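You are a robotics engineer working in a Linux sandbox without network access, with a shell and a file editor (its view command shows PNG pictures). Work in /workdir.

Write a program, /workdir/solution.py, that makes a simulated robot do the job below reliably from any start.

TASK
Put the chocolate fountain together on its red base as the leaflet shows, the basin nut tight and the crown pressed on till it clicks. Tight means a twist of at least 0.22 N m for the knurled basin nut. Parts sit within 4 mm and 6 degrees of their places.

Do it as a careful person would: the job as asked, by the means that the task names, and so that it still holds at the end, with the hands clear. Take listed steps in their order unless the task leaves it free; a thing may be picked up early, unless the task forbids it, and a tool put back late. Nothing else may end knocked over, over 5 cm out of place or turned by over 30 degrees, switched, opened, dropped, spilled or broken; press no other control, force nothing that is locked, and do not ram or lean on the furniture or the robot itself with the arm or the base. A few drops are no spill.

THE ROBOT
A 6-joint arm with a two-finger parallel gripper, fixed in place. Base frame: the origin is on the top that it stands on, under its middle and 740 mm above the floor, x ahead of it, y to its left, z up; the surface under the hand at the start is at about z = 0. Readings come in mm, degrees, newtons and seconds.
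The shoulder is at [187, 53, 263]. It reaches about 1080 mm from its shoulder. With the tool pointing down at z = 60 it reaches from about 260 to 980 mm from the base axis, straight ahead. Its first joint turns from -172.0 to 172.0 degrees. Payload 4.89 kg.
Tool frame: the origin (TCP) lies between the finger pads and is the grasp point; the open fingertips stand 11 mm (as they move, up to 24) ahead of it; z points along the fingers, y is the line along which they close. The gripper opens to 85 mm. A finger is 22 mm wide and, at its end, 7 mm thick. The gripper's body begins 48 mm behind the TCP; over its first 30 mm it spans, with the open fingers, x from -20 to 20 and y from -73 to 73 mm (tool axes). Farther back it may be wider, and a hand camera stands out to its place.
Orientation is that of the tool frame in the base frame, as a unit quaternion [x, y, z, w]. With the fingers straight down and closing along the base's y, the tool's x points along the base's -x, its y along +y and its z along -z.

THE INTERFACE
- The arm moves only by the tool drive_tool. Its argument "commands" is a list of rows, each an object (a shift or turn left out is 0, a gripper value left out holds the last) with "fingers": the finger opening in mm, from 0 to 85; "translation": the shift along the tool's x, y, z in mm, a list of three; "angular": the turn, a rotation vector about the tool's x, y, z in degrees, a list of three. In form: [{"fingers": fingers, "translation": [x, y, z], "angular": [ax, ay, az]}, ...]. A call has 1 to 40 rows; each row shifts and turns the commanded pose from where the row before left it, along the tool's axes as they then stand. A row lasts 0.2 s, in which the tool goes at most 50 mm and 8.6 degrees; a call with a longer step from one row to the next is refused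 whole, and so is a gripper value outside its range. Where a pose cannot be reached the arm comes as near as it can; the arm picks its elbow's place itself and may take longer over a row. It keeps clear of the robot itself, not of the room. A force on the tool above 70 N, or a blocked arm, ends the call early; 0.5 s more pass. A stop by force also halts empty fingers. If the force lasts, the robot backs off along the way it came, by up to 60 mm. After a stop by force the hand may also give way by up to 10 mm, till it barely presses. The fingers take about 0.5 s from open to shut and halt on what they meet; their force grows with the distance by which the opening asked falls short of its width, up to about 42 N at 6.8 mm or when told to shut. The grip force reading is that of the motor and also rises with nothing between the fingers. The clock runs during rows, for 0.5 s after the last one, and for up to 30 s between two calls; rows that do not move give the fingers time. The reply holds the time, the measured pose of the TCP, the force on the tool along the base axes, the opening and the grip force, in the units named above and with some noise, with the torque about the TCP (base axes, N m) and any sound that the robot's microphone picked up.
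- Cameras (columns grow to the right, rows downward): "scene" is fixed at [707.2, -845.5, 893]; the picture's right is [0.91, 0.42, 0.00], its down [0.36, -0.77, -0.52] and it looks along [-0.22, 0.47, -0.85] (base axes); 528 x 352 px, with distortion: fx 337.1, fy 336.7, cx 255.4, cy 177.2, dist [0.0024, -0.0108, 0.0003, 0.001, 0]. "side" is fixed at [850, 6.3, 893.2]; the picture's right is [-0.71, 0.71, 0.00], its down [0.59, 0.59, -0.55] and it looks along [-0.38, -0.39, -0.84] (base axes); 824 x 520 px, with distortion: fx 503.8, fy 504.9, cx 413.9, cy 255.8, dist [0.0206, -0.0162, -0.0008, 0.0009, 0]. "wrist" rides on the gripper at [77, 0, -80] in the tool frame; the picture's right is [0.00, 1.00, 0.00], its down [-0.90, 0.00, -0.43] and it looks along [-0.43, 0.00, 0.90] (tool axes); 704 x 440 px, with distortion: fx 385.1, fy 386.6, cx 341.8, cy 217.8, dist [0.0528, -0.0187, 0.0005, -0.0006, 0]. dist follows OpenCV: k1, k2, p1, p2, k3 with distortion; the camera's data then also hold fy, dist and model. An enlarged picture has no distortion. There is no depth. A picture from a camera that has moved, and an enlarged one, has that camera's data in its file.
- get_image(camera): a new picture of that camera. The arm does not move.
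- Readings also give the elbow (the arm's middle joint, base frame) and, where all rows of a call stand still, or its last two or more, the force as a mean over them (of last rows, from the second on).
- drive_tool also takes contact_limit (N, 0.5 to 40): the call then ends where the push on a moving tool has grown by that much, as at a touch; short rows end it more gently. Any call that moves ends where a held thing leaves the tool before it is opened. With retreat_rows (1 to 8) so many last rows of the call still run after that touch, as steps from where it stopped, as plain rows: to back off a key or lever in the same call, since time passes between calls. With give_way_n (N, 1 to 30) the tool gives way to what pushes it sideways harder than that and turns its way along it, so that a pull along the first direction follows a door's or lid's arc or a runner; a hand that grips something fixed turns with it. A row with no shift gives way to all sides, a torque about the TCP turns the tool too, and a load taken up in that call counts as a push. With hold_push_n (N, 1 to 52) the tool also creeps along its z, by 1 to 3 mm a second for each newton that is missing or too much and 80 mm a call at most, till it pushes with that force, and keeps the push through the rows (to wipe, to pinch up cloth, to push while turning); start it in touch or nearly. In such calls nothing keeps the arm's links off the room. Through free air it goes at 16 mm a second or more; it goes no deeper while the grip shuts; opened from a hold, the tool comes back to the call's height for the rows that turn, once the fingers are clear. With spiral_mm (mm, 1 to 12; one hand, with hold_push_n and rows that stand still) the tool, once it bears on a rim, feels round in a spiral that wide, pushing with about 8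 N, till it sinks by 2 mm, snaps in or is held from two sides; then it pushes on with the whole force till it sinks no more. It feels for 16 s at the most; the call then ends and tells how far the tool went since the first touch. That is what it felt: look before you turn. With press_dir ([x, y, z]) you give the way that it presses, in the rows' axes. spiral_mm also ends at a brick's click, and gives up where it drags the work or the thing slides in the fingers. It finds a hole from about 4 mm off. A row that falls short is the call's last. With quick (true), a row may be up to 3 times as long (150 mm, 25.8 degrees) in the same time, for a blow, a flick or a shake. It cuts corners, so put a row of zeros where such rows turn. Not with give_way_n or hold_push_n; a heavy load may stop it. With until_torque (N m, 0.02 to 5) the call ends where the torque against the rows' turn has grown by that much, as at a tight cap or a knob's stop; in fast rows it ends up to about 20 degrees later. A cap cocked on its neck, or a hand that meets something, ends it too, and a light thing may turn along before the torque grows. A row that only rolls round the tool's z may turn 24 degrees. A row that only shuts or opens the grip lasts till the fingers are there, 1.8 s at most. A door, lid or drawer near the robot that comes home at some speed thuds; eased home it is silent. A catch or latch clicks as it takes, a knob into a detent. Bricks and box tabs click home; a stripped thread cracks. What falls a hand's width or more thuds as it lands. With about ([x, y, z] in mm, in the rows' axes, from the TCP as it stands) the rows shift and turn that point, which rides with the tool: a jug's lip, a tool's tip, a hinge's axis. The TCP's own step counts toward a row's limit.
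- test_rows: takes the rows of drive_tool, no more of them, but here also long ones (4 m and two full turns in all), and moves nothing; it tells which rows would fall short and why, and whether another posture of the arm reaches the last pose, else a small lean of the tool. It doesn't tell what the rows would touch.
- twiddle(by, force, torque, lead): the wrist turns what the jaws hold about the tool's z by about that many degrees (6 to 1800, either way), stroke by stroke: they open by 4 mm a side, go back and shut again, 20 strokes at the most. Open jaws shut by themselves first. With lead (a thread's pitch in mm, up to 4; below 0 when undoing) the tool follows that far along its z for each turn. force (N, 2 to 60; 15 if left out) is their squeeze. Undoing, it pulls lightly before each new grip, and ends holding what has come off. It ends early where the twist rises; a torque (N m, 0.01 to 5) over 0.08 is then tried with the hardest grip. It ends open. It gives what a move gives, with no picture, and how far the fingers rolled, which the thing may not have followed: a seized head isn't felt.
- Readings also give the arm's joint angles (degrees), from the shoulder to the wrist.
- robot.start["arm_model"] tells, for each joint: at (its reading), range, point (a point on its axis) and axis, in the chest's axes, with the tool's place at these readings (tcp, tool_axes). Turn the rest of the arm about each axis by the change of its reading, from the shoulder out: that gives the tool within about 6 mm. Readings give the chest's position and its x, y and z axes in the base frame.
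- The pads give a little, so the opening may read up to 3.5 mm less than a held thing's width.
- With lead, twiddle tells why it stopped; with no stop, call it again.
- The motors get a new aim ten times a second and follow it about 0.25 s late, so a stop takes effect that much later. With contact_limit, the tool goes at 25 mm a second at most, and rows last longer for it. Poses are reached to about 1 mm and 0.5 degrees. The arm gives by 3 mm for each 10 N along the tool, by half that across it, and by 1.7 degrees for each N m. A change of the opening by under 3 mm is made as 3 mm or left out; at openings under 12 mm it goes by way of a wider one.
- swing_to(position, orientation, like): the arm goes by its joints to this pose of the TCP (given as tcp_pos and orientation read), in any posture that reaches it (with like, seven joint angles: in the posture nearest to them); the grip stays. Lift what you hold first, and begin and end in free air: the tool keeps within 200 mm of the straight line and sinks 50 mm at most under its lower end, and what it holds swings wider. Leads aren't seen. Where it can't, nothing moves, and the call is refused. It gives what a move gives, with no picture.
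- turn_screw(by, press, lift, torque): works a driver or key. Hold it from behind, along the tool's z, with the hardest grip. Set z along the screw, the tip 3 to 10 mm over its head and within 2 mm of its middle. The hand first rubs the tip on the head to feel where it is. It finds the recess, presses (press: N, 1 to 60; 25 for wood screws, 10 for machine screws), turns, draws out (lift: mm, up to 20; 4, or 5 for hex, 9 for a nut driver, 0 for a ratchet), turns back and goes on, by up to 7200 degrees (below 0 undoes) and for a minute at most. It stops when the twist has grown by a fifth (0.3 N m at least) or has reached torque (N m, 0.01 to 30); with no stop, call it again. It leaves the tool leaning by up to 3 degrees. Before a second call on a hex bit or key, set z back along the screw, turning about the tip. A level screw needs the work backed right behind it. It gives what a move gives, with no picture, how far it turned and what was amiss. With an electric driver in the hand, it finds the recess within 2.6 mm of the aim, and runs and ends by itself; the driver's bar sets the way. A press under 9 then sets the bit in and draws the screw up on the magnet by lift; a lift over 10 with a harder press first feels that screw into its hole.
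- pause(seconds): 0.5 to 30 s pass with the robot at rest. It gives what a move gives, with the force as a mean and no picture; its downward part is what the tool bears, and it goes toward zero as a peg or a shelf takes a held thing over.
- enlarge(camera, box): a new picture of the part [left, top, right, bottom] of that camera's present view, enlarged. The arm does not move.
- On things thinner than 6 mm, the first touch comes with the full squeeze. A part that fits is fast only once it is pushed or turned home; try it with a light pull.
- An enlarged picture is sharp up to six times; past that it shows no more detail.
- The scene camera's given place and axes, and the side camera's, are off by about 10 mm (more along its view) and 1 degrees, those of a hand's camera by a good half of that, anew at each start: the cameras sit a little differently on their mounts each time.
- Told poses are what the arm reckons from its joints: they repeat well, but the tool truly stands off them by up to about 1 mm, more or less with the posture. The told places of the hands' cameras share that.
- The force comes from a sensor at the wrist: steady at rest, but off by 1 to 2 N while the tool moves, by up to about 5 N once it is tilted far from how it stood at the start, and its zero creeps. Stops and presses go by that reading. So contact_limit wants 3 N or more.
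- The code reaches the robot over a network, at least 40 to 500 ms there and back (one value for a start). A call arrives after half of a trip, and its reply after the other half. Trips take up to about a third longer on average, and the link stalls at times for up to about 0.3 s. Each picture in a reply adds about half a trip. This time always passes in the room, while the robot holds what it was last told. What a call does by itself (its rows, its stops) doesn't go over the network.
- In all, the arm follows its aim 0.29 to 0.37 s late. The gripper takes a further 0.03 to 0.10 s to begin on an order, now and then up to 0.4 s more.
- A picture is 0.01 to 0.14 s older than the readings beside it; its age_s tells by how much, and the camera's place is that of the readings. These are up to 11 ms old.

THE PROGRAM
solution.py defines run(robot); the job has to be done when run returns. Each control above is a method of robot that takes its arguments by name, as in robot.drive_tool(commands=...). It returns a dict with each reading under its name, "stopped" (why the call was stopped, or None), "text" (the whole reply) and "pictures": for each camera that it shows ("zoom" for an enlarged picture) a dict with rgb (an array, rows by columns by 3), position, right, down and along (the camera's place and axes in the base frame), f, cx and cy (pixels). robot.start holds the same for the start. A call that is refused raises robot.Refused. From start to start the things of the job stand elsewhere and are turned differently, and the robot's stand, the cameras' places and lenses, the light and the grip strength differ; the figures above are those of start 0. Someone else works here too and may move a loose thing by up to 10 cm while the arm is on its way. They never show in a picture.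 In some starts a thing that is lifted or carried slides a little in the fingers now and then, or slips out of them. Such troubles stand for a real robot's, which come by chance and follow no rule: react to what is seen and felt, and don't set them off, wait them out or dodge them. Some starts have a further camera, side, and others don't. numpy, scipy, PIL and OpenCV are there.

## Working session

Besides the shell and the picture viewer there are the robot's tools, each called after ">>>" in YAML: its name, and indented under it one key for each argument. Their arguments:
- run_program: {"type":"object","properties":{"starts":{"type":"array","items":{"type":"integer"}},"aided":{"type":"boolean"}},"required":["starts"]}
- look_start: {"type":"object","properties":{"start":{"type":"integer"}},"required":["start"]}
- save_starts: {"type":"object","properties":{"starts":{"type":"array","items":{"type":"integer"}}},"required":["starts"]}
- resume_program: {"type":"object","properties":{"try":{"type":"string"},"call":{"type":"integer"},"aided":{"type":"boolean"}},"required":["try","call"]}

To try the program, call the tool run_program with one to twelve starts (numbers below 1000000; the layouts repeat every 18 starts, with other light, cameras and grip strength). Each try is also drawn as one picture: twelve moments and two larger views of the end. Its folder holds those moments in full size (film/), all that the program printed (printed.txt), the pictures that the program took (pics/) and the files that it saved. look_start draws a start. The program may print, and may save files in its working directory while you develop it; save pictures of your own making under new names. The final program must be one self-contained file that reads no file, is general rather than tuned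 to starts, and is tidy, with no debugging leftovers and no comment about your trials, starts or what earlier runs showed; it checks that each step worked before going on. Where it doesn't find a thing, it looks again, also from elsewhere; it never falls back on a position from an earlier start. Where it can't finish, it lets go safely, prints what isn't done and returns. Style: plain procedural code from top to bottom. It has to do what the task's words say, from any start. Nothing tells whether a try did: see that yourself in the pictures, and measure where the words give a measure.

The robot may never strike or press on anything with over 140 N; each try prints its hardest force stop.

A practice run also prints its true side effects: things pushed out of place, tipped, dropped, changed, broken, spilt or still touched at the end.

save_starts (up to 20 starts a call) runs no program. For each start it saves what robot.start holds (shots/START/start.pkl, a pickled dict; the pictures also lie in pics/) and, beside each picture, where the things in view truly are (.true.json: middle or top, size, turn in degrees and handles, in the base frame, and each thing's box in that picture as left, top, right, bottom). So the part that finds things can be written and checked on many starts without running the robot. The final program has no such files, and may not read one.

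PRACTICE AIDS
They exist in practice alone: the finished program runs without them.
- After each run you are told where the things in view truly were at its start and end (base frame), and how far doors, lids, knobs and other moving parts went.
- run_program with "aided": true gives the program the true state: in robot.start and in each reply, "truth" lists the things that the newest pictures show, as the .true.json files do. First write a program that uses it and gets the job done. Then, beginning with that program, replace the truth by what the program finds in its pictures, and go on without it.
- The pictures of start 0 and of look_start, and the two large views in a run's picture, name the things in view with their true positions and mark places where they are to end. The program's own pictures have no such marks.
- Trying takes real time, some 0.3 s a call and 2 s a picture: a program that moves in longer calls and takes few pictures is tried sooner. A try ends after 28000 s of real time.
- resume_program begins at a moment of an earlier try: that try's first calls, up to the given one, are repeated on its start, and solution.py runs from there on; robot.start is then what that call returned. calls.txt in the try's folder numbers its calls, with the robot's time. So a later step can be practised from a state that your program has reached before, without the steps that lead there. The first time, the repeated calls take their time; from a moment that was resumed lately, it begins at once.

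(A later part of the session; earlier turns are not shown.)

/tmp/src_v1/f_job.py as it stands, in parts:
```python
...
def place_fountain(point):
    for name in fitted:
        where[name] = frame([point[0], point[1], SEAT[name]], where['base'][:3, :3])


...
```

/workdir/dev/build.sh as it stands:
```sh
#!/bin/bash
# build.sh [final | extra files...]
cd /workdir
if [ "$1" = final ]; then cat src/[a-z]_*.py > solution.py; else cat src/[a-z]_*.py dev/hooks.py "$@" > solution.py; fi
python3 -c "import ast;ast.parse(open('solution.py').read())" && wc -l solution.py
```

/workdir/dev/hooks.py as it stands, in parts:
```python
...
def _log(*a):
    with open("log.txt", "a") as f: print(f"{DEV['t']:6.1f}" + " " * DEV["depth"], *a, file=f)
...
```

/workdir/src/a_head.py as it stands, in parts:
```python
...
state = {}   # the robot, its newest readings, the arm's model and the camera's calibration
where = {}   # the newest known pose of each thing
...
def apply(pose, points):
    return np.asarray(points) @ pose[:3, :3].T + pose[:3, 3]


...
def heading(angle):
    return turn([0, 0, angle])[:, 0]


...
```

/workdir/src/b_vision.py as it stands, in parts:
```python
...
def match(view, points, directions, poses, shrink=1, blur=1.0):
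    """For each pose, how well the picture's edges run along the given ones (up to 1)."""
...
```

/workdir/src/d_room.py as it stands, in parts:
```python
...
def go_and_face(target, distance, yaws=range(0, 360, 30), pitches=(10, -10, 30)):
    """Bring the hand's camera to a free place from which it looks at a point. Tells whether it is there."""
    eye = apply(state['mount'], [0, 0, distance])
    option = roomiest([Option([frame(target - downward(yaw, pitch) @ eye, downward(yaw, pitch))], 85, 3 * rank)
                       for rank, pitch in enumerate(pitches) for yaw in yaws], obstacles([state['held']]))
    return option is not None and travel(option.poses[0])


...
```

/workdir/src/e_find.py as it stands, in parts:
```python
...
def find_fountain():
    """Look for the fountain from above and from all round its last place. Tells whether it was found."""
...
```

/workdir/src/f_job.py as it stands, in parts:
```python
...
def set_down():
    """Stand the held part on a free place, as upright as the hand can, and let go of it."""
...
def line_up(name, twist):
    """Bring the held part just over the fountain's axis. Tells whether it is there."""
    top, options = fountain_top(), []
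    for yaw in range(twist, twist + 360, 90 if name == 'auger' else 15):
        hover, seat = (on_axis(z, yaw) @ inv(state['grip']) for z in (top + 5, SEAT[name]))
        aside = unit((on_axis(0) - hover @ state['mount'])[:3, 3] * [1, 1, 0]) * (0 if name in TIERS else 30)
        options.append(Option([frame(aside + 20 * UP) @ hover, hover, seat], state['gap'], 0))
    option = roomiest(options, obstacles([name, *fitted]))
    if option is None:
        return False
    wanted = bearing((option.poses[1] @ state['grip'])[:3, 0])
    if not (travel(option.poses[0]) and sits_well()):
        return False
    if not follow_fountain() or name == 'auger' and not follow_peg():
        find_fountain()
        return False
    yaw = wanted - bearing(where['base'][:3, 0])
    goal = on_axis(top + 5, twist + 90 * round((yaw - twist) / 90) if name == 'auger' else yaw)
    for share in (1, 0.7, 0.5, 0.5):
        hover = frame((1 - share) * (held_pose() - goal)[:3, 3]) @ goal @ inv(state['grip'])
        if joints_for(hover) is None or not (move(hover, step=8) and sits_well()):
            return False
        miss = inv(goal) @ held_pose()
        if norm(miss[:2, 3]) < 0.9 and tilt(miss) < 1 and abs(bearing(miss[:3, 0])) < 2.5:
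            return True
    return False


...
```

View /tmp/m.png

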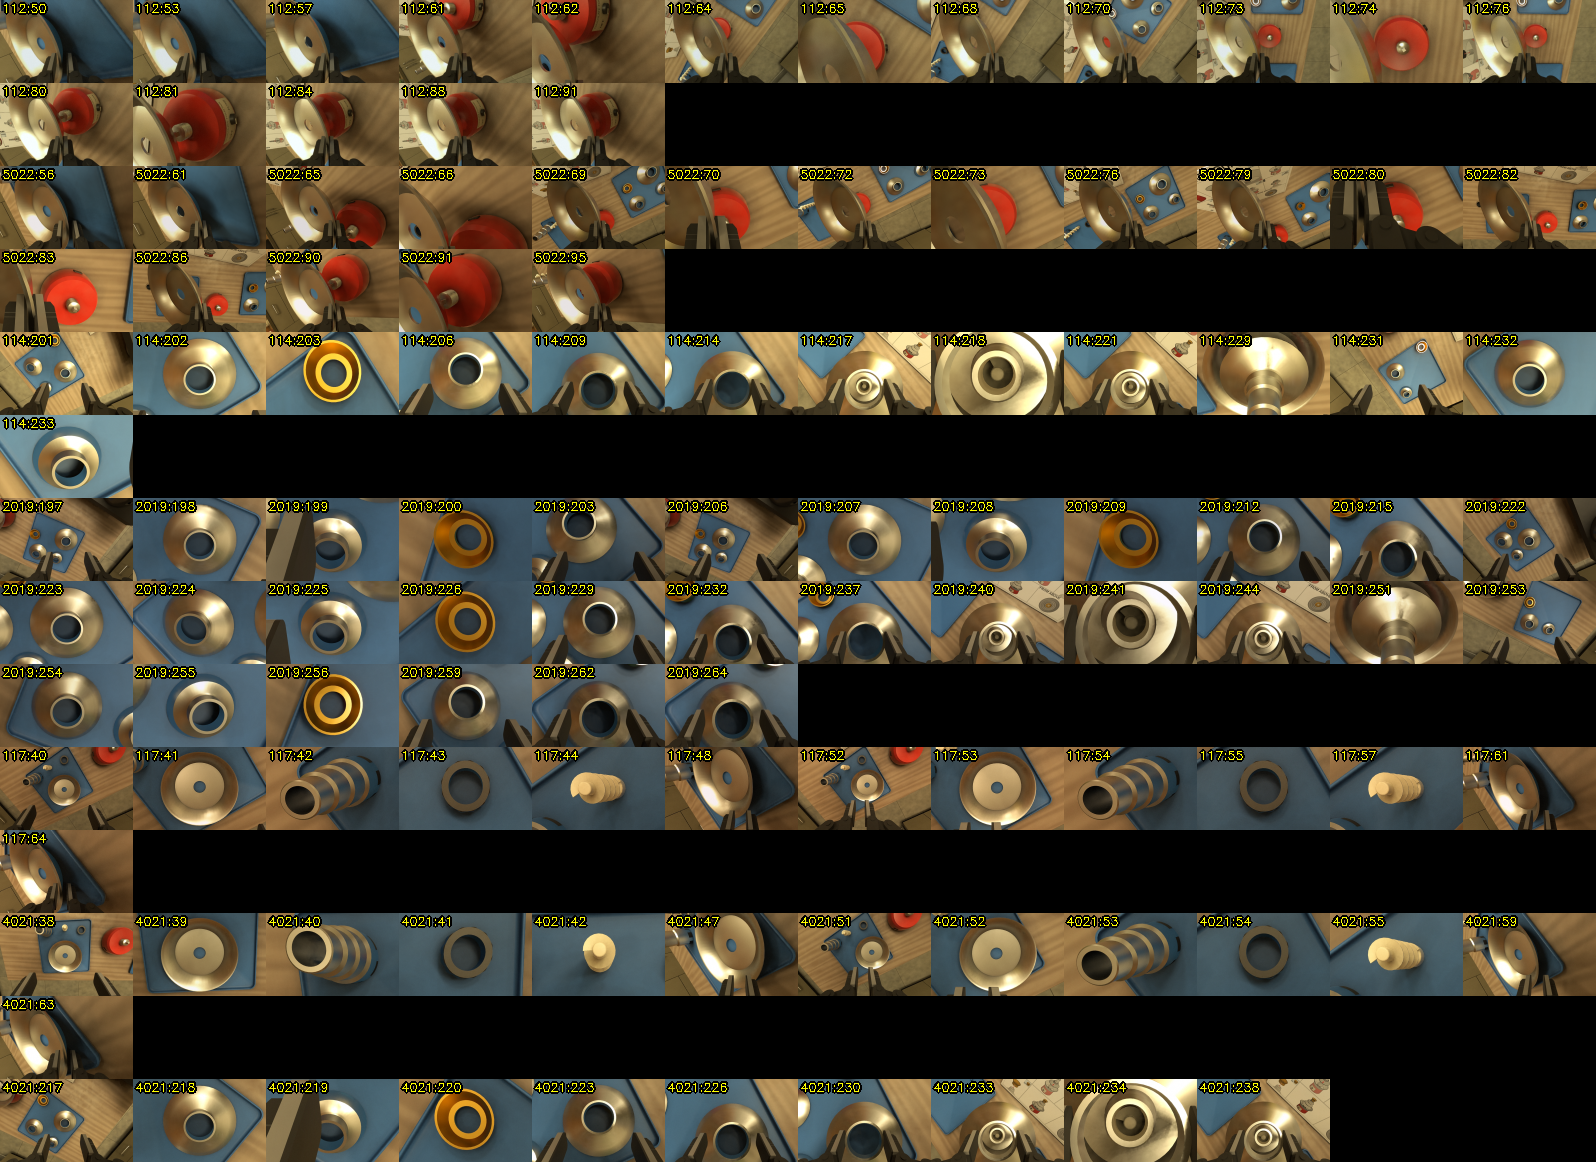

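```bash
cd /workdir && python3 - <<'E'
p='src/d_room.py'; s=open(p).read()
old="""    eye = apply(state['mount'], [0, 0, distance])
"""
new="""    eye = apply(state['mount'], [0, 0, distance])
    if state['held'] == 'basin':
        eye[1] -= 0.4 * distance * np.sign(state['grip'][1, 3])  # the basin hides its own half of the picture
"""
assert old in s; open(p,'w').write(s.replace(old,new))
p='src/f_job.py'; s=open(p).read()
old="""        find_fountain()
        return False
    yaw = wanted"""
new="""        if not find_fountain():
            set_down()  # the held part may be hiding the fountain
            find_fountain()
        return False
    yaw = wanted"""
assert old in s; open(p,'w').write(s.replace(old,new))
E
cat > /tmp/s3.py <<'E'

_line_up3 = line_up
_done3 = set()
def line_up(name, twist):
    if name not in _done3 and name in ('basin', 'nut', 'auger', 'tower', 'large tier', 'small tier', 'crown'):
        _done3.add(name)
        rng = np.random.default_rng(int(abs(where['base'][0, 3]) * 1000) + len(_done3))
        shift = heading(rng.uniform(0, 360)) * rng.uniform(50, 100)
        _log('BELIEF SHIFT', name, np.round(shift))
        place_fountain(where['base'][:3, 3] + shift)
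    return _line_up3(name, twist)
E
dev/build.sh /tmp/s3.py; cat dev/summ.py
```

```text
1418 solution.py
import sys,glob,re,os,numpy as np
for r in sys.argv[1:]:
  for d in sorted(glob.glob(f'/workdir/runs/{int(r):03d}_*')):
    f=d+'/log.txt' if os.path.exists(d+'/log.txt') else d+'/printed.txt'
    if not os.path.exists(f): continue
    L=open(f).read().splitlines(); print('=====',os.path.basename(d),open(d+'/printed.txt').read().strip().splitlines()[-1:]); ctx=[]; qs={}; hov=0
    for l in L:
        m=re.match(r'\s*[\d.]+\s+(=?) ?(\w+|>>)',l)
        if not m: continue
        w=m.group(2)
        if w in ('search','take','line_up','slide_on','find_on_fountain','screw_nut','find_base','find_fountain','snap_crown','set_down','find_fallen'):
            if m.group(1): ctx and ctx.pop()
            else: ctx.append(w)
        v=re.search(r'v\d+ ([a-z ]+) q ([\d.]+) .* ax \[(.*?)\].* d \[(.*?)\]',l); bad=False
        if v:
            q=float(v.group(2)); dd=np.array(v.group(4).split(),float); ax=np.array(v.group(3).split(),float)
            if ctx and ctx[-1] in('search','find_base','find_fountain'): bad=.58<q<.72 and ctx[-1]=='search'
            elif ctx and ctx[-1]=='find_fallen': bad=q>.6
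            elif ctx and ctx[-1]=='find_on_fountain': bad=.5<q<.75
            elif not ctx: bad=q<.68
            else: bad=q<.68 or (abs(dd).max()>2.8 and not(v.group(1)=='auger' and ctx[-1:]==['take'] and abs(dd[:2]).max()<2.8)) or abs(ax).max()>4 and 'tilt 0' in l; qs[v.group(1)]=min(qs.get(v.group(1),1),q)
        if '=' in m.group(1) and ('False' in l ) or 'travel False' in l or w in ('find_fountain','set_down','find_fallen','MOVED','UNSEEN','SABOTAGE'): bad=True
        if '>>' in l and not re.search('force on the tool changed|fingers rolled|\'snap\'',l): bad=True
        t=re.search(r'room (-?\d+)',l)
        if t and int(t.group(1))<15: bad=True
        if 'SABOTAGE shift' in l or 'UNSEEN' in l or w=='find_fountain' and 'False' not in l or '= set_down' in l or 'travel False' in l and 'gap 0.0' in l or '= line_up False' in l or "'thud'" in l or 'it sank and' in l or w=='find_fallen' and not m.group(1): bad=False
        if bad: print(re.sub(r' +',' ',(ctx[-1][:7] if ctx else '-')+' '+l.strip()).replace('; the commanded pose is now the measured o','')[:170])
    print('   minq',{k[:5]:v for k,v in qs.items()})
```

>>> run_program:
  starts: [75,77,78,79,87]
  aided: true

```text
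start 75: the program ran to its end; ended at 644 s after 364 calls; force stops 0; side effects: none; picture: runs/032_start75/film.png
truly, at the start (base frame, mm): fountain base middle [395.0, -401.0, 48.0], turned 86.0 degrees; fountain basin middle [467.0, -696.0, 22.0], turned 94.0 degrees; fountain auger middle [329.0, -701.0, 59.0], turned 94.0 degrees; fountain tower middle [341.0, -785.0, 72.0], turned 94.0 degrees; large fountain tier middle [353.0, -50.0, 19.0], turned 97.0 degrees; medium fountain tier middle [497.0, -153.0, 19.0], turned 97.0 degrees; small fountain tier middle [475.0, -44.0, 19.0], turned 107.0 degrees; knurled basin nut middle [331.0, -621.0, 13.0], turned 94.0 degrees; fountain crown middle [403.0, -205.0, 15.0], turned 133.0 degrees; tier draining tray middle [420.0, -97.0, 6.0], turned 97.0 degrees
truly, at the end (base frame, mm): fountain base middle [394.0, -398.0, 48.0], turned 86.0 degrees; fountain basin middle [394.0, -399.0, 78.0], turned 80.0 degrees; fountain auger middle [394.0, -399.0, 137.0], turned 86.0 degrees; fountain tower middle [394.0, -399.0, 132.0], turned 44.0 degrees; large fountain tier middle [395.0, -399.0, 110.0], turned 100.0 degrees; medium fountain tier middle [394.0, -399.0, 142.0], turned 78.0 degrees; small fountain tier middle [394.0, -399.0, 172.0], turned 58.0 degrees; knurled basin nut middle [394.0, -398.0, 72.0], turned 80.0 degrees; fountain crown middle [394.0, -399.0, 202.0], turned 144.0 degrees; chocolate fountain leaflet middle [114.0, -448.0, 133.0], turned 98.0 degrees
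The fountain is assembled.

start 77: the program ran to its end; ended at 661 s after 358 calls; force stops 0; side effects: none; picture: runs/032_start77/film.png
truly, at the start (base frame, mm): fountain base middle [395.0, -439.0, 48.0], turned 160.0 degrees; fountain basin middle [467.0, -743.0, 22.0], turned 80.0 degrees; fountain auger middle [332.0, -713.0, 59.0], turned 80.0 degrees; fountain tower middle [323.0, -798.0, 72.0], turned 80.0 degrees; large fountain tier middle [360.0, -94.0, 19.0], turned 85.0 degrees; medium fountain tier middle [480.0, -224.0, 19.0], turned 85.0 degrees; small fountain tier middle [506.0, -91.0, 19.0], turned 85.0 degrees; knurled basin nut middle [354.0, -636.0, 13.0], turned 80.0 degrees; fountain crown middle [353.0, -202.0, 15.0], turned -100.0 degrees; tier draining tray middle [415.0, -154.0, 6.0], turned 85.0 degrees
truly, at the end (base frame, mm): fountain base middle [394.0, -438.0, 48.0], turned 159.0 degrees; fountain basin middle [395.0, -438.0, 78.0], turned 64.0 degrees; fountain auger middle [395.0, -437.0, 137.0], turned 68.0 degrees; fountain tower middle [395.0, -438.0, 132.0], turned 59.0 degrees; large fountain tier middle [395.0, -438.0, 110.0], turned 64.0 degrees; medium fountain tier middle [395.0, -438.0, 142.0], turned 80.0 degrees; small fountain tier middle [395.0, -438.0, 172.0], turned 48.0 degrees; knurled basin nut middle [394.0, -438.0, 72.0], turned 84.0 degrees; fountain crown middle [395.0, -438.0, 202.0], turned -77.0 degrees; chocolate fountain leaflet middle [110.0, -508.0, 133.0], turned 92.0 degrees
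The fountain is assembled.

start 78: the program ran to its end; ended at 660 s after 375 calls; force stops 0; side effects: none; picture: runs/032_start78/film.png
truly, at the start (base frame, mm): fountain base middle [463.0, -416.0, 48.0], turned 80.0 degrees; fountain basin middle [511.0, -689.0, 22.0], turned 98.0 degrees; fountain auger middle [374.0, -702.0, 59.0], turned 98.0 degrees; fountain tower middle [391.0, -786.0, 72.0], turned 98.0 degrees; large fountain tier middle [434.0, -62.0, 19.0], turned 93.0 degrees; medium fountain tier middle [570.0, -174.0, 19.0], turned 93.0 degrees; small fountain tier middle [578.0, -39.0, 19.0], turned 93.0 degrees; knurled basin nut middle [371.0, -622.0, 13.0], turned 98.0 degrees; fountain crown middle [398.0, -223.0, 15.0], turned 146.0 degrees; chocolate fountain leaflet middle [157.0, -376.0, 133.0], turned 94.0 degrees; tier draining tray middle [497.0, -113.0, 6.0], turned 93.0 degrees
truly, at the end (base frame, mm): fountain base middle [461.0, -413.0, 48.0], turned 80.0 degrees; fountain basin middle [461.0, -413.0, 78.0], turned 80.0 degrees; fountain auger middle [462.0, -413.0, 137.0], turned 81.0 degrees; fountain tower middle [462.0, -414.0, 132.0], turned 81.0 degrees; large fountain tier middle [462.0, -414.0, 110.0], turned 57.0 degrees; medium fountain tier middle [462.0, -414.0, 142.0], turned 82.0 degrees; small fountain tier middle [462.0, -414.0, 172.0], turned 39.0 degrees; knurled basin nut middle [461.0, -413.0, 72.0], turned 93.0 degrees; fountain crown middle [462.0, -414.0, 202.0], turned 168.0 degrees; chocolate fountain leaflet middle [157.0, -376.0, 133.0], turned 94.0 degrees; basin draining tray middle [471.0, -694.0, 7.0], turned 98.0 degrees
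The fountain is assembled.

start 79: the program ran to its end; ended at 707 s after 375 calls; force stops 0; side effects: none; picture: runs/032_start79/film.png
truly, at the start (base frame, mm): fountain base middle [428.0, -447.0, 48.0], turned -143.0 degrees; fountain basin middle [508.0, -705.0, 22.0], turned 93.0 degrees; fountain auger middle [370.0, -706.0, 59.0], turned 93.0 degrees; fountain tower middle [380.0, -791.0, 72.0], turned 93.0 degrees; large fountain tier middle [437.0, -122.0, 19.0], turned 84.0 degrees; medium fountain tier middle [553.0, -256.0, 19.0], turned 84.0 degrees; small fountain tier middle [583.0, -124.0, 19.0], turned 84.0 degrees; knurled basin nut middle [374.0, -626.0, 13.0], turned 93.0 degrees; fountain crown middle [391.0, -272.0, 15.0], turned 94.0 degrees; chocolate fountain leaflet middle [166.0, -403.0, 133.0], turned 94.0 degrees; tier draining tray middle [490.0, -184.0, 6.0], turned 84.0 degrees
truly, at the end (base frame, mm): fountain base middle [427.0, -444.0, 48.0], turned -143.0 degrees; fountain basin middle [427.0, -444.0, 78.0], turned -72.0 degrees; fountain auger middle [427.0, -444.0, 137.0], turned 127.0 degrees; fountain tower middle [427.0, -444.0, 132.0], turned 54.0 degrees; large fountain tier middle [427.0, -444.0, 110.0], turned 73.0 degrees; medium fountain tier middle [427.0, -444.0, 142.0], turned 76.0 degrees; small fountain tier middle [427.0, -444.0, 172.0], turned 41.0 degrees; knurled basin nut middle [427.0, -444.0, 72.0], turned 95.0 degrees; fountain crown middle [427.0, -444.0, 202.0], turned 102.0 degrees; chocolate fountain leaflet middle [166.0, -403.0, 133.0], turned 94.0 degrees
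The fountain is assembled.

start 87: the program ran to its end; ended at 701 s after 377 calls; force stops 0; side effects: none; picture: runs/032_start87/film.png
truly, at the start (base frame, mm): fountain base middle [676.0, -3.0, 48.0], turned 47.0 degrees; fountain basin middle [518.0, -191.0, 22.0], turned 44.0 degrees; fountain auger middle [426.0, -89.0, 59.0], turned 44.0 degrees; fountain tower middle [369.0, -152.0, 72.0], turned 44.0 degrees; large fountain tier middle [877.0, 300.0, 19.0], turned 54.0 degrees; medium fountain tier middle [911.0, 127.0, 19.0], turned 54.0 degrees; small fountain tier middle [978.0, 207.0, 19.0], turned -131.0 degrees; knurled basin nut middle [489.0, -39.0, 13.0], turned 44.0 degrees; fountain crown middle [759.0, 220.0, 15.0], turned -82.0 degrees; bread crumbs canister middle [283.0, 636.0, 285.0], turned 154.0 degrees; rice vinegar bottle middle [35.0, 389.0, 320.0], turned 124.0 degrees; chocolate fountain leaflet middle [520.0, 287.0, 133.0], turned 35.0 degrees
truly, at the end (base frame, mm): fountain base middle [673.0, -1.0, 48.0], turned 47.0 degrees; fountain basin middle [673.0, -1.0, 78.0], turned 76.0 degrees; fountain auger middle [673.0, -1.0, 137.0], turned 46.0 degrees; fountain tower middle [672.0, -2.0, 132.0], turned 119.0 degrees; large fountain tier middle [672.0, -2.0, 110.0], turned 69.0 degrees; medium fountain tier middle [672.0, -2.0, 142.0], turned 69.0 degrees; small fountain tier middle [672.0, -2.0, 172.0], turned -101.0 degrees; knurled basin nut middle [673.0, -1.0, 72.0], turned 63.0 degrees; fountain crown middle [672.0, -2.0, 202.0], turned -51.0 degrees; chocolate fountain leaflet middle [520.0, 287.0, 133.0], turned 35.0 degrees; basin draining tray middle [491.0, -163.0, 7.0],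 turned 44.0 degrees
The fountain is assembled.
```

```bash
cd /workdir && python3 - <<'E'
import glob,re
for d in sorted(glob.glob('runs/032_*')):
    out=[];inside=False;cur=''
    for l in open(d+'/log.txt'):
        if 'BELIEF' in l: cur=l.split('SHIFT')[1].strip()
        if re.match(r'\s*[\d.]+\s+find_fountain',l): inside=True;n=0;qs=[]
        elif '= find_fountain' in l: inside=False; out.append(f"{cur.split('[')[0].strip()}:{n} views {qs} {l.split()[-1]}")
        elif inside and 'travel' in l: n+=1
        elif inside and ' q ' in l: qs.append(float(l.split(' q ')[1].split()[0]))
        if re.match(r'\s*[\d.]+\s+set_down',l): out.append('SET_DOWN')
    print(d[-7:],' | '.join(out))
E
python3 dev/summ.py 32 | grep -v "line_up v" | cut -c1-150 | head -40
```

```text
start75 basin:1 views [0.88] True | nut:1 views [0.65] True | auger:1 views [0.89] True | tower:2 views [0.19, 0.21, 0.18, 0.17, 1.0] True | large tier:1 views [0.2, 0.22, 0.75] True | small tier:2 views [0.23, 0.22, 0.0, 0.0, 0.92] True | crown:1 views [0.99] True
start77 basin:1 views [0.89] True | nut:1 views [1.0] True | auger:1 views [0.85] True | tower:2 views [0.24, 0.18, 0.18, 0.2, 1.0] True | large tier:2 views [0.22, 0.28, 0.25, 0.2, 0.96] True | small tier:1 views [0.77] True | crown:2 views [0.17, 0.0, 0.0, 0.0, 0.99] True
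start78 basin:1 views [0.9] True | nut:1 views [0.65] True | auger:1 views [1.0] True | tower:1 views [0.93] True | large tier:2 views [0.12, 0.24, 0.22, 0.22, 0.78] True | small tier:2 views [0.22, 0.21, 0.25, 0.34, 0.93] True | crown:1 views [0.88] True
start79 basin:1 views [0.91] True | nut:1 views [0.24, 0.38, 0.34, 0.62] True | auger:1 views [0.98] True | tower:2 views [0.31, 0.23, 0.37, 0.21, 1.0] True | large tier:1 views [0.85] True | small tier:2 views [0.0, 0.16, 0.36, 0.41, 0.16, 0.94] True | crown:1 views [0.88] True
start87 basin:1 views [0.86] True | nut:1 views [0.62] True | auger:1 views [0.92] True | tower:1 views [1.0] True | large tier:2 views [0.1, 0.16, 0.27, 0.11, 0.18, 0.08, 0.75] True | small tier:2 views [0.35, 0.12, 0.22, 0.13, 0.89] True | crown:1 views [0.98] True
===== 032_start75 ['The fountain is assembled.']
line_up 67.8 v25 base q 0.07 [ 362.8 -460.6 -0.9] ax [0.2 0.2] yaw -0 d [ 7.6 1.3 -0.9] | true [395.0, -401.0] z [0.0, 95.0] tilt 0 yaw 86.0
line_up 124.4 v41 basin q 0.12 [ 372. -446.6 57.6] ax [ 0. -0.1] yaw -0 d [ 1.7 6.4 -2.4] | true [395.0, -402.0] z [60.0, 95.0] tilt 0 yaw 80.0
line_up 124.4 v42 base q 0.21 [ 364. -459.1 0.9] ax [0.1 0.1] yaw 0 d [-6.4 -6.1 0.9] | true [395.0, -401.0] z [0.0, 95.0] tilt 0 yaw 86.0
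line_up 357.7 v62 nut q 0.08 [ 427.3 -326.3 64.8] ax [ 0. -0.] yaw 0 d [ 0.1 -0.3 0.5] | true [394.0, -398.0] z [64.0, 81.0] tilt 0 yaw 80.0
line_up 357.7 v63 basin q 0.12 [ 432.2 -318.8 61.9] ax [ 0.1 -0.2] yaw -0 d [5. 7.2 1.9] | true [394.0, -399.0] z [60.0, 95.0] tilt 0 yaw 80.0
line_up 409.2 v79 nut q 0.12 [ 386.6 -341.5 64.5] ax [-0. -0.] yaw 86 d [0.1 0.5 0.2] | true [394.0, -398.0] z [64.0, 81.0] tilt 0 yaw 80.0
line_up 409.2 v80 basin q 0.13 [ 381.1 -337.4 59.4] ax [ 0.1 -0.1] yaw 86 d [-5.4 4.6 -0.6] | true [394.0, -399.0] z [60.0, 95.0] tilt 0 yaw 80.0
line_up 468.0 v101 tower q 0.13 [ 427.1 -449. 62.5] ax [ 0.1 -0.2] yaw 86 d [-5.9 4.8 -1.9] | true [395.0, -398.0] z [64.0, 199.0] tilt 0 yaw 44.0
line_up 468.0 v102 nut q 0.00 [ 433. -453.7 64.3] ax [0. 0.] yaw 86 d [0. 0. 0.] | true [394.0, -398.0] z [64.0, 81.0] tilt 0 yaw 80.0
line_up 566.6 v131 tower q 0.16 [ 324.7 -387.8 64.4] ax [-0. -0.] yaw 86 d [-0.1 0.3 -0. ] | true [394.0, -399.0] z [64.0, 199.0] tilt 0 yaw 44.0
line_up 566.6 v132 nut q 0.00 [ 324.8 -388.1 64.3] ax [0. 0.] yaw 86 d [0. 0. 0.] | true [394.0, -398.0] z [64.0, 81.0] tilt 0 yaw 80.0
line_up 614.7 v151 tower q 0.10 [ 450.2 -371. 64.5] ax [-0. 0.] yaw 86 d [-0.1 -0.3 0.1] | true [394.0, -399.0] z [64.0, 199.0] tilt 0 yaw 44.0
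line_up 614.7 v152 nut q 0.00 [ 450.3 -370.8 64.3] ax [0. 0.] yaw 86 d [0. 0. 0.] | true [394.0, -398.0] z [64.0, 81.0] tilt 0 yaw 80.0
   minq {'basin': 0.12, 'base': 0.07, 'nut': 0.0, 'auger': 0.79, 'tower': 0.1, 'large': 0.95, 'mediu': 0.88, 'small': 0.96, 'crown': 0.96}
===== 032_start77 ['The fountain is assembled.']
line_up 73.1 v27 base q 0.11 [ 357.2 -494.1 -2.2] ax [0. 0.2] yaw 0 d [ 2.8 -2.7 -2.2] | true [395.0, -439.0] z [0.0, 95.0] tilt 0 yaw 160.0
line_up 128.2 v42 basin q 0.22 [ 477.8 -423.1 62.7] ax [-0.2 0. ] yaw 0 d [-1.7 -5.1 2.7] | true [395.0, -439.0] z [60.0, 95.0] tilt 0 yaw 64.0
line_up 128.2 v43 base q 0.24 [ 479.3 -418.1 0.2] ax [0. 0.] yaw -0 d [-0.2 -0.1 0.2] | true [395.0, -439.0] z [0.0, 95.0] tilt 0 yaw 160.0
line_up 362.7 v62 nut q 0.09 [ 422.6 -371.7 62.9] ax [-0.2 0.1] yaw 0 d [-3.4 -6.6 -1.4] | true [394.0, -438.0] z [64.0, 81.0] tilt 0 yaw 84.0
line_up 362.7 v63 basin q 0.15 [ 429.7 -368.5 61.5] ax [0.2 0. ] yaw -0 d [ 3.7 -3.5 1.5] | true [395.0, -438.0] z [60.0, 95.0] tilt 0 yaw 64.0
line_up 414.8 v78 nut q 0.00 [ 409.4 -380.2 64.3] ax [0. 0.] yaw 68 d [0. 0. 0.] | true [394.0, -438.0] z [64.0, 81.0] tilt 0 yaw 84.0
line_up 414.8 v79 basin q 0.19 [ 413.7 -388.6 61.5] ax [0. 0.] yaw 68 d [ 4.3 -8.4 1.5] | true [395.0, -438.0] z [60.0, 95.0] tilt 0 yaw 64.0
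line_up 475.9 v100 tower q 0.15 [ 433.6 -479.7 68.2] ax [ 0.2 -0.2] yaw 68 d [2. 6.1 3.8] | true [395.0, -438.0] z [64.0, 199.0] tilt 0 yaw 58.0
line_up 475.9 v101 nut q 0.00 [ 431.6 -485.8 64.3] ax [0. 0.] yaw 68 d [0. 0. 0.] | true [394.0, -438.0] z [64.0, 81.0] tilt 0 yaw 84.0
line_up 579.3 v131 tower q 0.26 [ 457.5 -424.3 67.4] ax [0.3 0.1] yaw 68 d [-11.5 -4.3 3. ] | true [395.0, -438.0] z [64.0, 199.0] tilt 0 yaw 59.0
line_up 579.3 v132 nut q 0.00 [ 469.1 -420. 64.3] ax [0. 0.] yaw 68 d [0. 0. 0.] | true [394.0, -438.0] z [64.0, 81.0] tilt 0 yaw 84.0
line_up 628.1 v146 tower q 0.19 [ 319.4 -380.5 63.6] ax [-0. -0.] yaw 68 d [ 0.2 -0.1 -0.8] | true [395.0, -438.0] z [64.0, 199.0] tilt 0 yaw 58.0
line_up 628.1 v147 nut q 0.00 [ 319.2 -380.3 64.3] ax [0. 0.] yaw 68 d [0. 0. 0.] | true [394.0, -438.0] z [64.0, 81.0] tilt 0 yaw 84.0
   minq {'basin': 0.15, 'base': 0.11, 'nut': 0.0, 'auger': 0.83, 'tower': 0.15, 'large': 0.89, 'mediu': 0.92, 'small': 0.93, 'crown': 0.95}
===== 032_start78 ['The fountain is assembled.']
line_up 67.6 v28 base q 0.16 [ 510.1 -341.9 0.2] ax [0.1 0.1] yaw -0 d [-7.8 8.8 0.2] | true [463.0, -416.0] z [0.0, 95.0] tilt 0 yaw 80.0
line_up 119.3 v42 basin q 0.07 [ 394.6 -474.9 62.2] ax [0.1 0.2] yaw 0 d [-7.3 0.2 2.2] | true [463.0, -415.0] z [60.0, 95.0] tilt 0 yaw 80.0
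line_up 119.3 v43 base q 0.00 [ 401.9 -475.1 0. ] ax [0. 0.] yaw 0 d [0. 0. 0.] | true [463.0, -416.0] z [0.0, 95.0] tilt 0 yaw 80.0
line_up 356.8 v64 nut q 0.08 [ 543.7 -450.8 64. ] ax [0. 0.] yaw -0 d [ 0.3 0.1 -0.3] | true [461.0, -413.0] z [64.0, 81.0] tilt 0 yaw 92.0
line_up 356.8 v65 basin q 0.12 [ 543.5 -450.8 59.6] ax [0. 0.] yaw -0 d [ 0.1 0.1 -0.4] | true [461.0, -413.0] z [60.0, 95.0] tilt 0 yaw 80.0
line_up 401.2 >> stopped in row 4: the held thing left the toolne {} [390.4, -785.8, 274.9] F [-0.6, -0.7, -0.9] gap 0.0
search 406.1 MOVED tower 15
line_up 426.2 v85 nut q 0.10 [ 487.5 -456.5 64.2] ax [-0. 0.] yaw 81 d [-0.3 0.2 -0.1] | true [461.0, -413.0] z [64.0, 81.0] tilt 0 yaw 92.0
line_up 426.2 v86 basin q 0.23 [ 489. -451.4 62.2] ax [0.2 0.1] yaw 81 d [1.1 5.3 2.2] | true [461.0, -413.0] z [60.0, 95.0] tilt 0 yaw 80.0
```

```bash
cd /workdir && dev/build.sh final && awk 'length>120' solution.py && cp solution.py dev/final_v2.py && diff dev/final_v1.py solution.py; grep -n "#" solution.py | grep -v "# ---" | cut -c1-130
```

```text
1343 solution.py
773a774,775
>     if state['held'] == 'basin':
>         eye[1] -= 0.4 * distance * np.sign(state['grip'][1, 3])  # the basin hides its own half of the picture
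1173c1175,1177
<         find_fountain()
---
>         if not find_fountain():
>             set_down()  # the held part may be hiding the fountain
>             find_fountain()
19:# Half sections as (radius, height).
32:# The round edges that show well in a picture, as (radius, height).
44:# Further edges that show from the side or from below.
56:# Height of each part's foot over the foot of the base, once it is home.
59:# Where the nut and the crown rest before they are made fast.
61:# Width between the pads, height of the fingers' lowest corner over the part's foot, and leans of the tool.
72:# Holds for an awkward part: width, radius and height of the point between the pads, slope of the closing line.
84:SEATED_TWIST, TIGHT_TWIST = 0.18, 0.33  # N m on the nut
88:LIKELY, SURE = 0.55, 0.7  # shares of a part's edges that a picture has to show
89:STANDING = 20  # a part that is tilted by less counts as standing
92:# A way to do something: tool poses to pass, the fingers' opening meanwhile, and how much speaks against it.
95:state = {}   # the robot, its newest readings, the arm's model and the camera's calibration
96:where = {}   # the newest known pose of each thing
97:fitted = []  # the things that belong to the fountain so far
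436:        # Screwed along its axis the auger looks alike but for its ends.
775:        eye[1] -= 0.4 * distance * np.sign(state['grip'][1, 3])  # the basin hides its own half of the picture
1176:            set_down()  # the held part may be hiding the fountain
1211:        state['grip'] = end_for_end(name, state['grip'])  # only an upside-down nut slides past its thread
```

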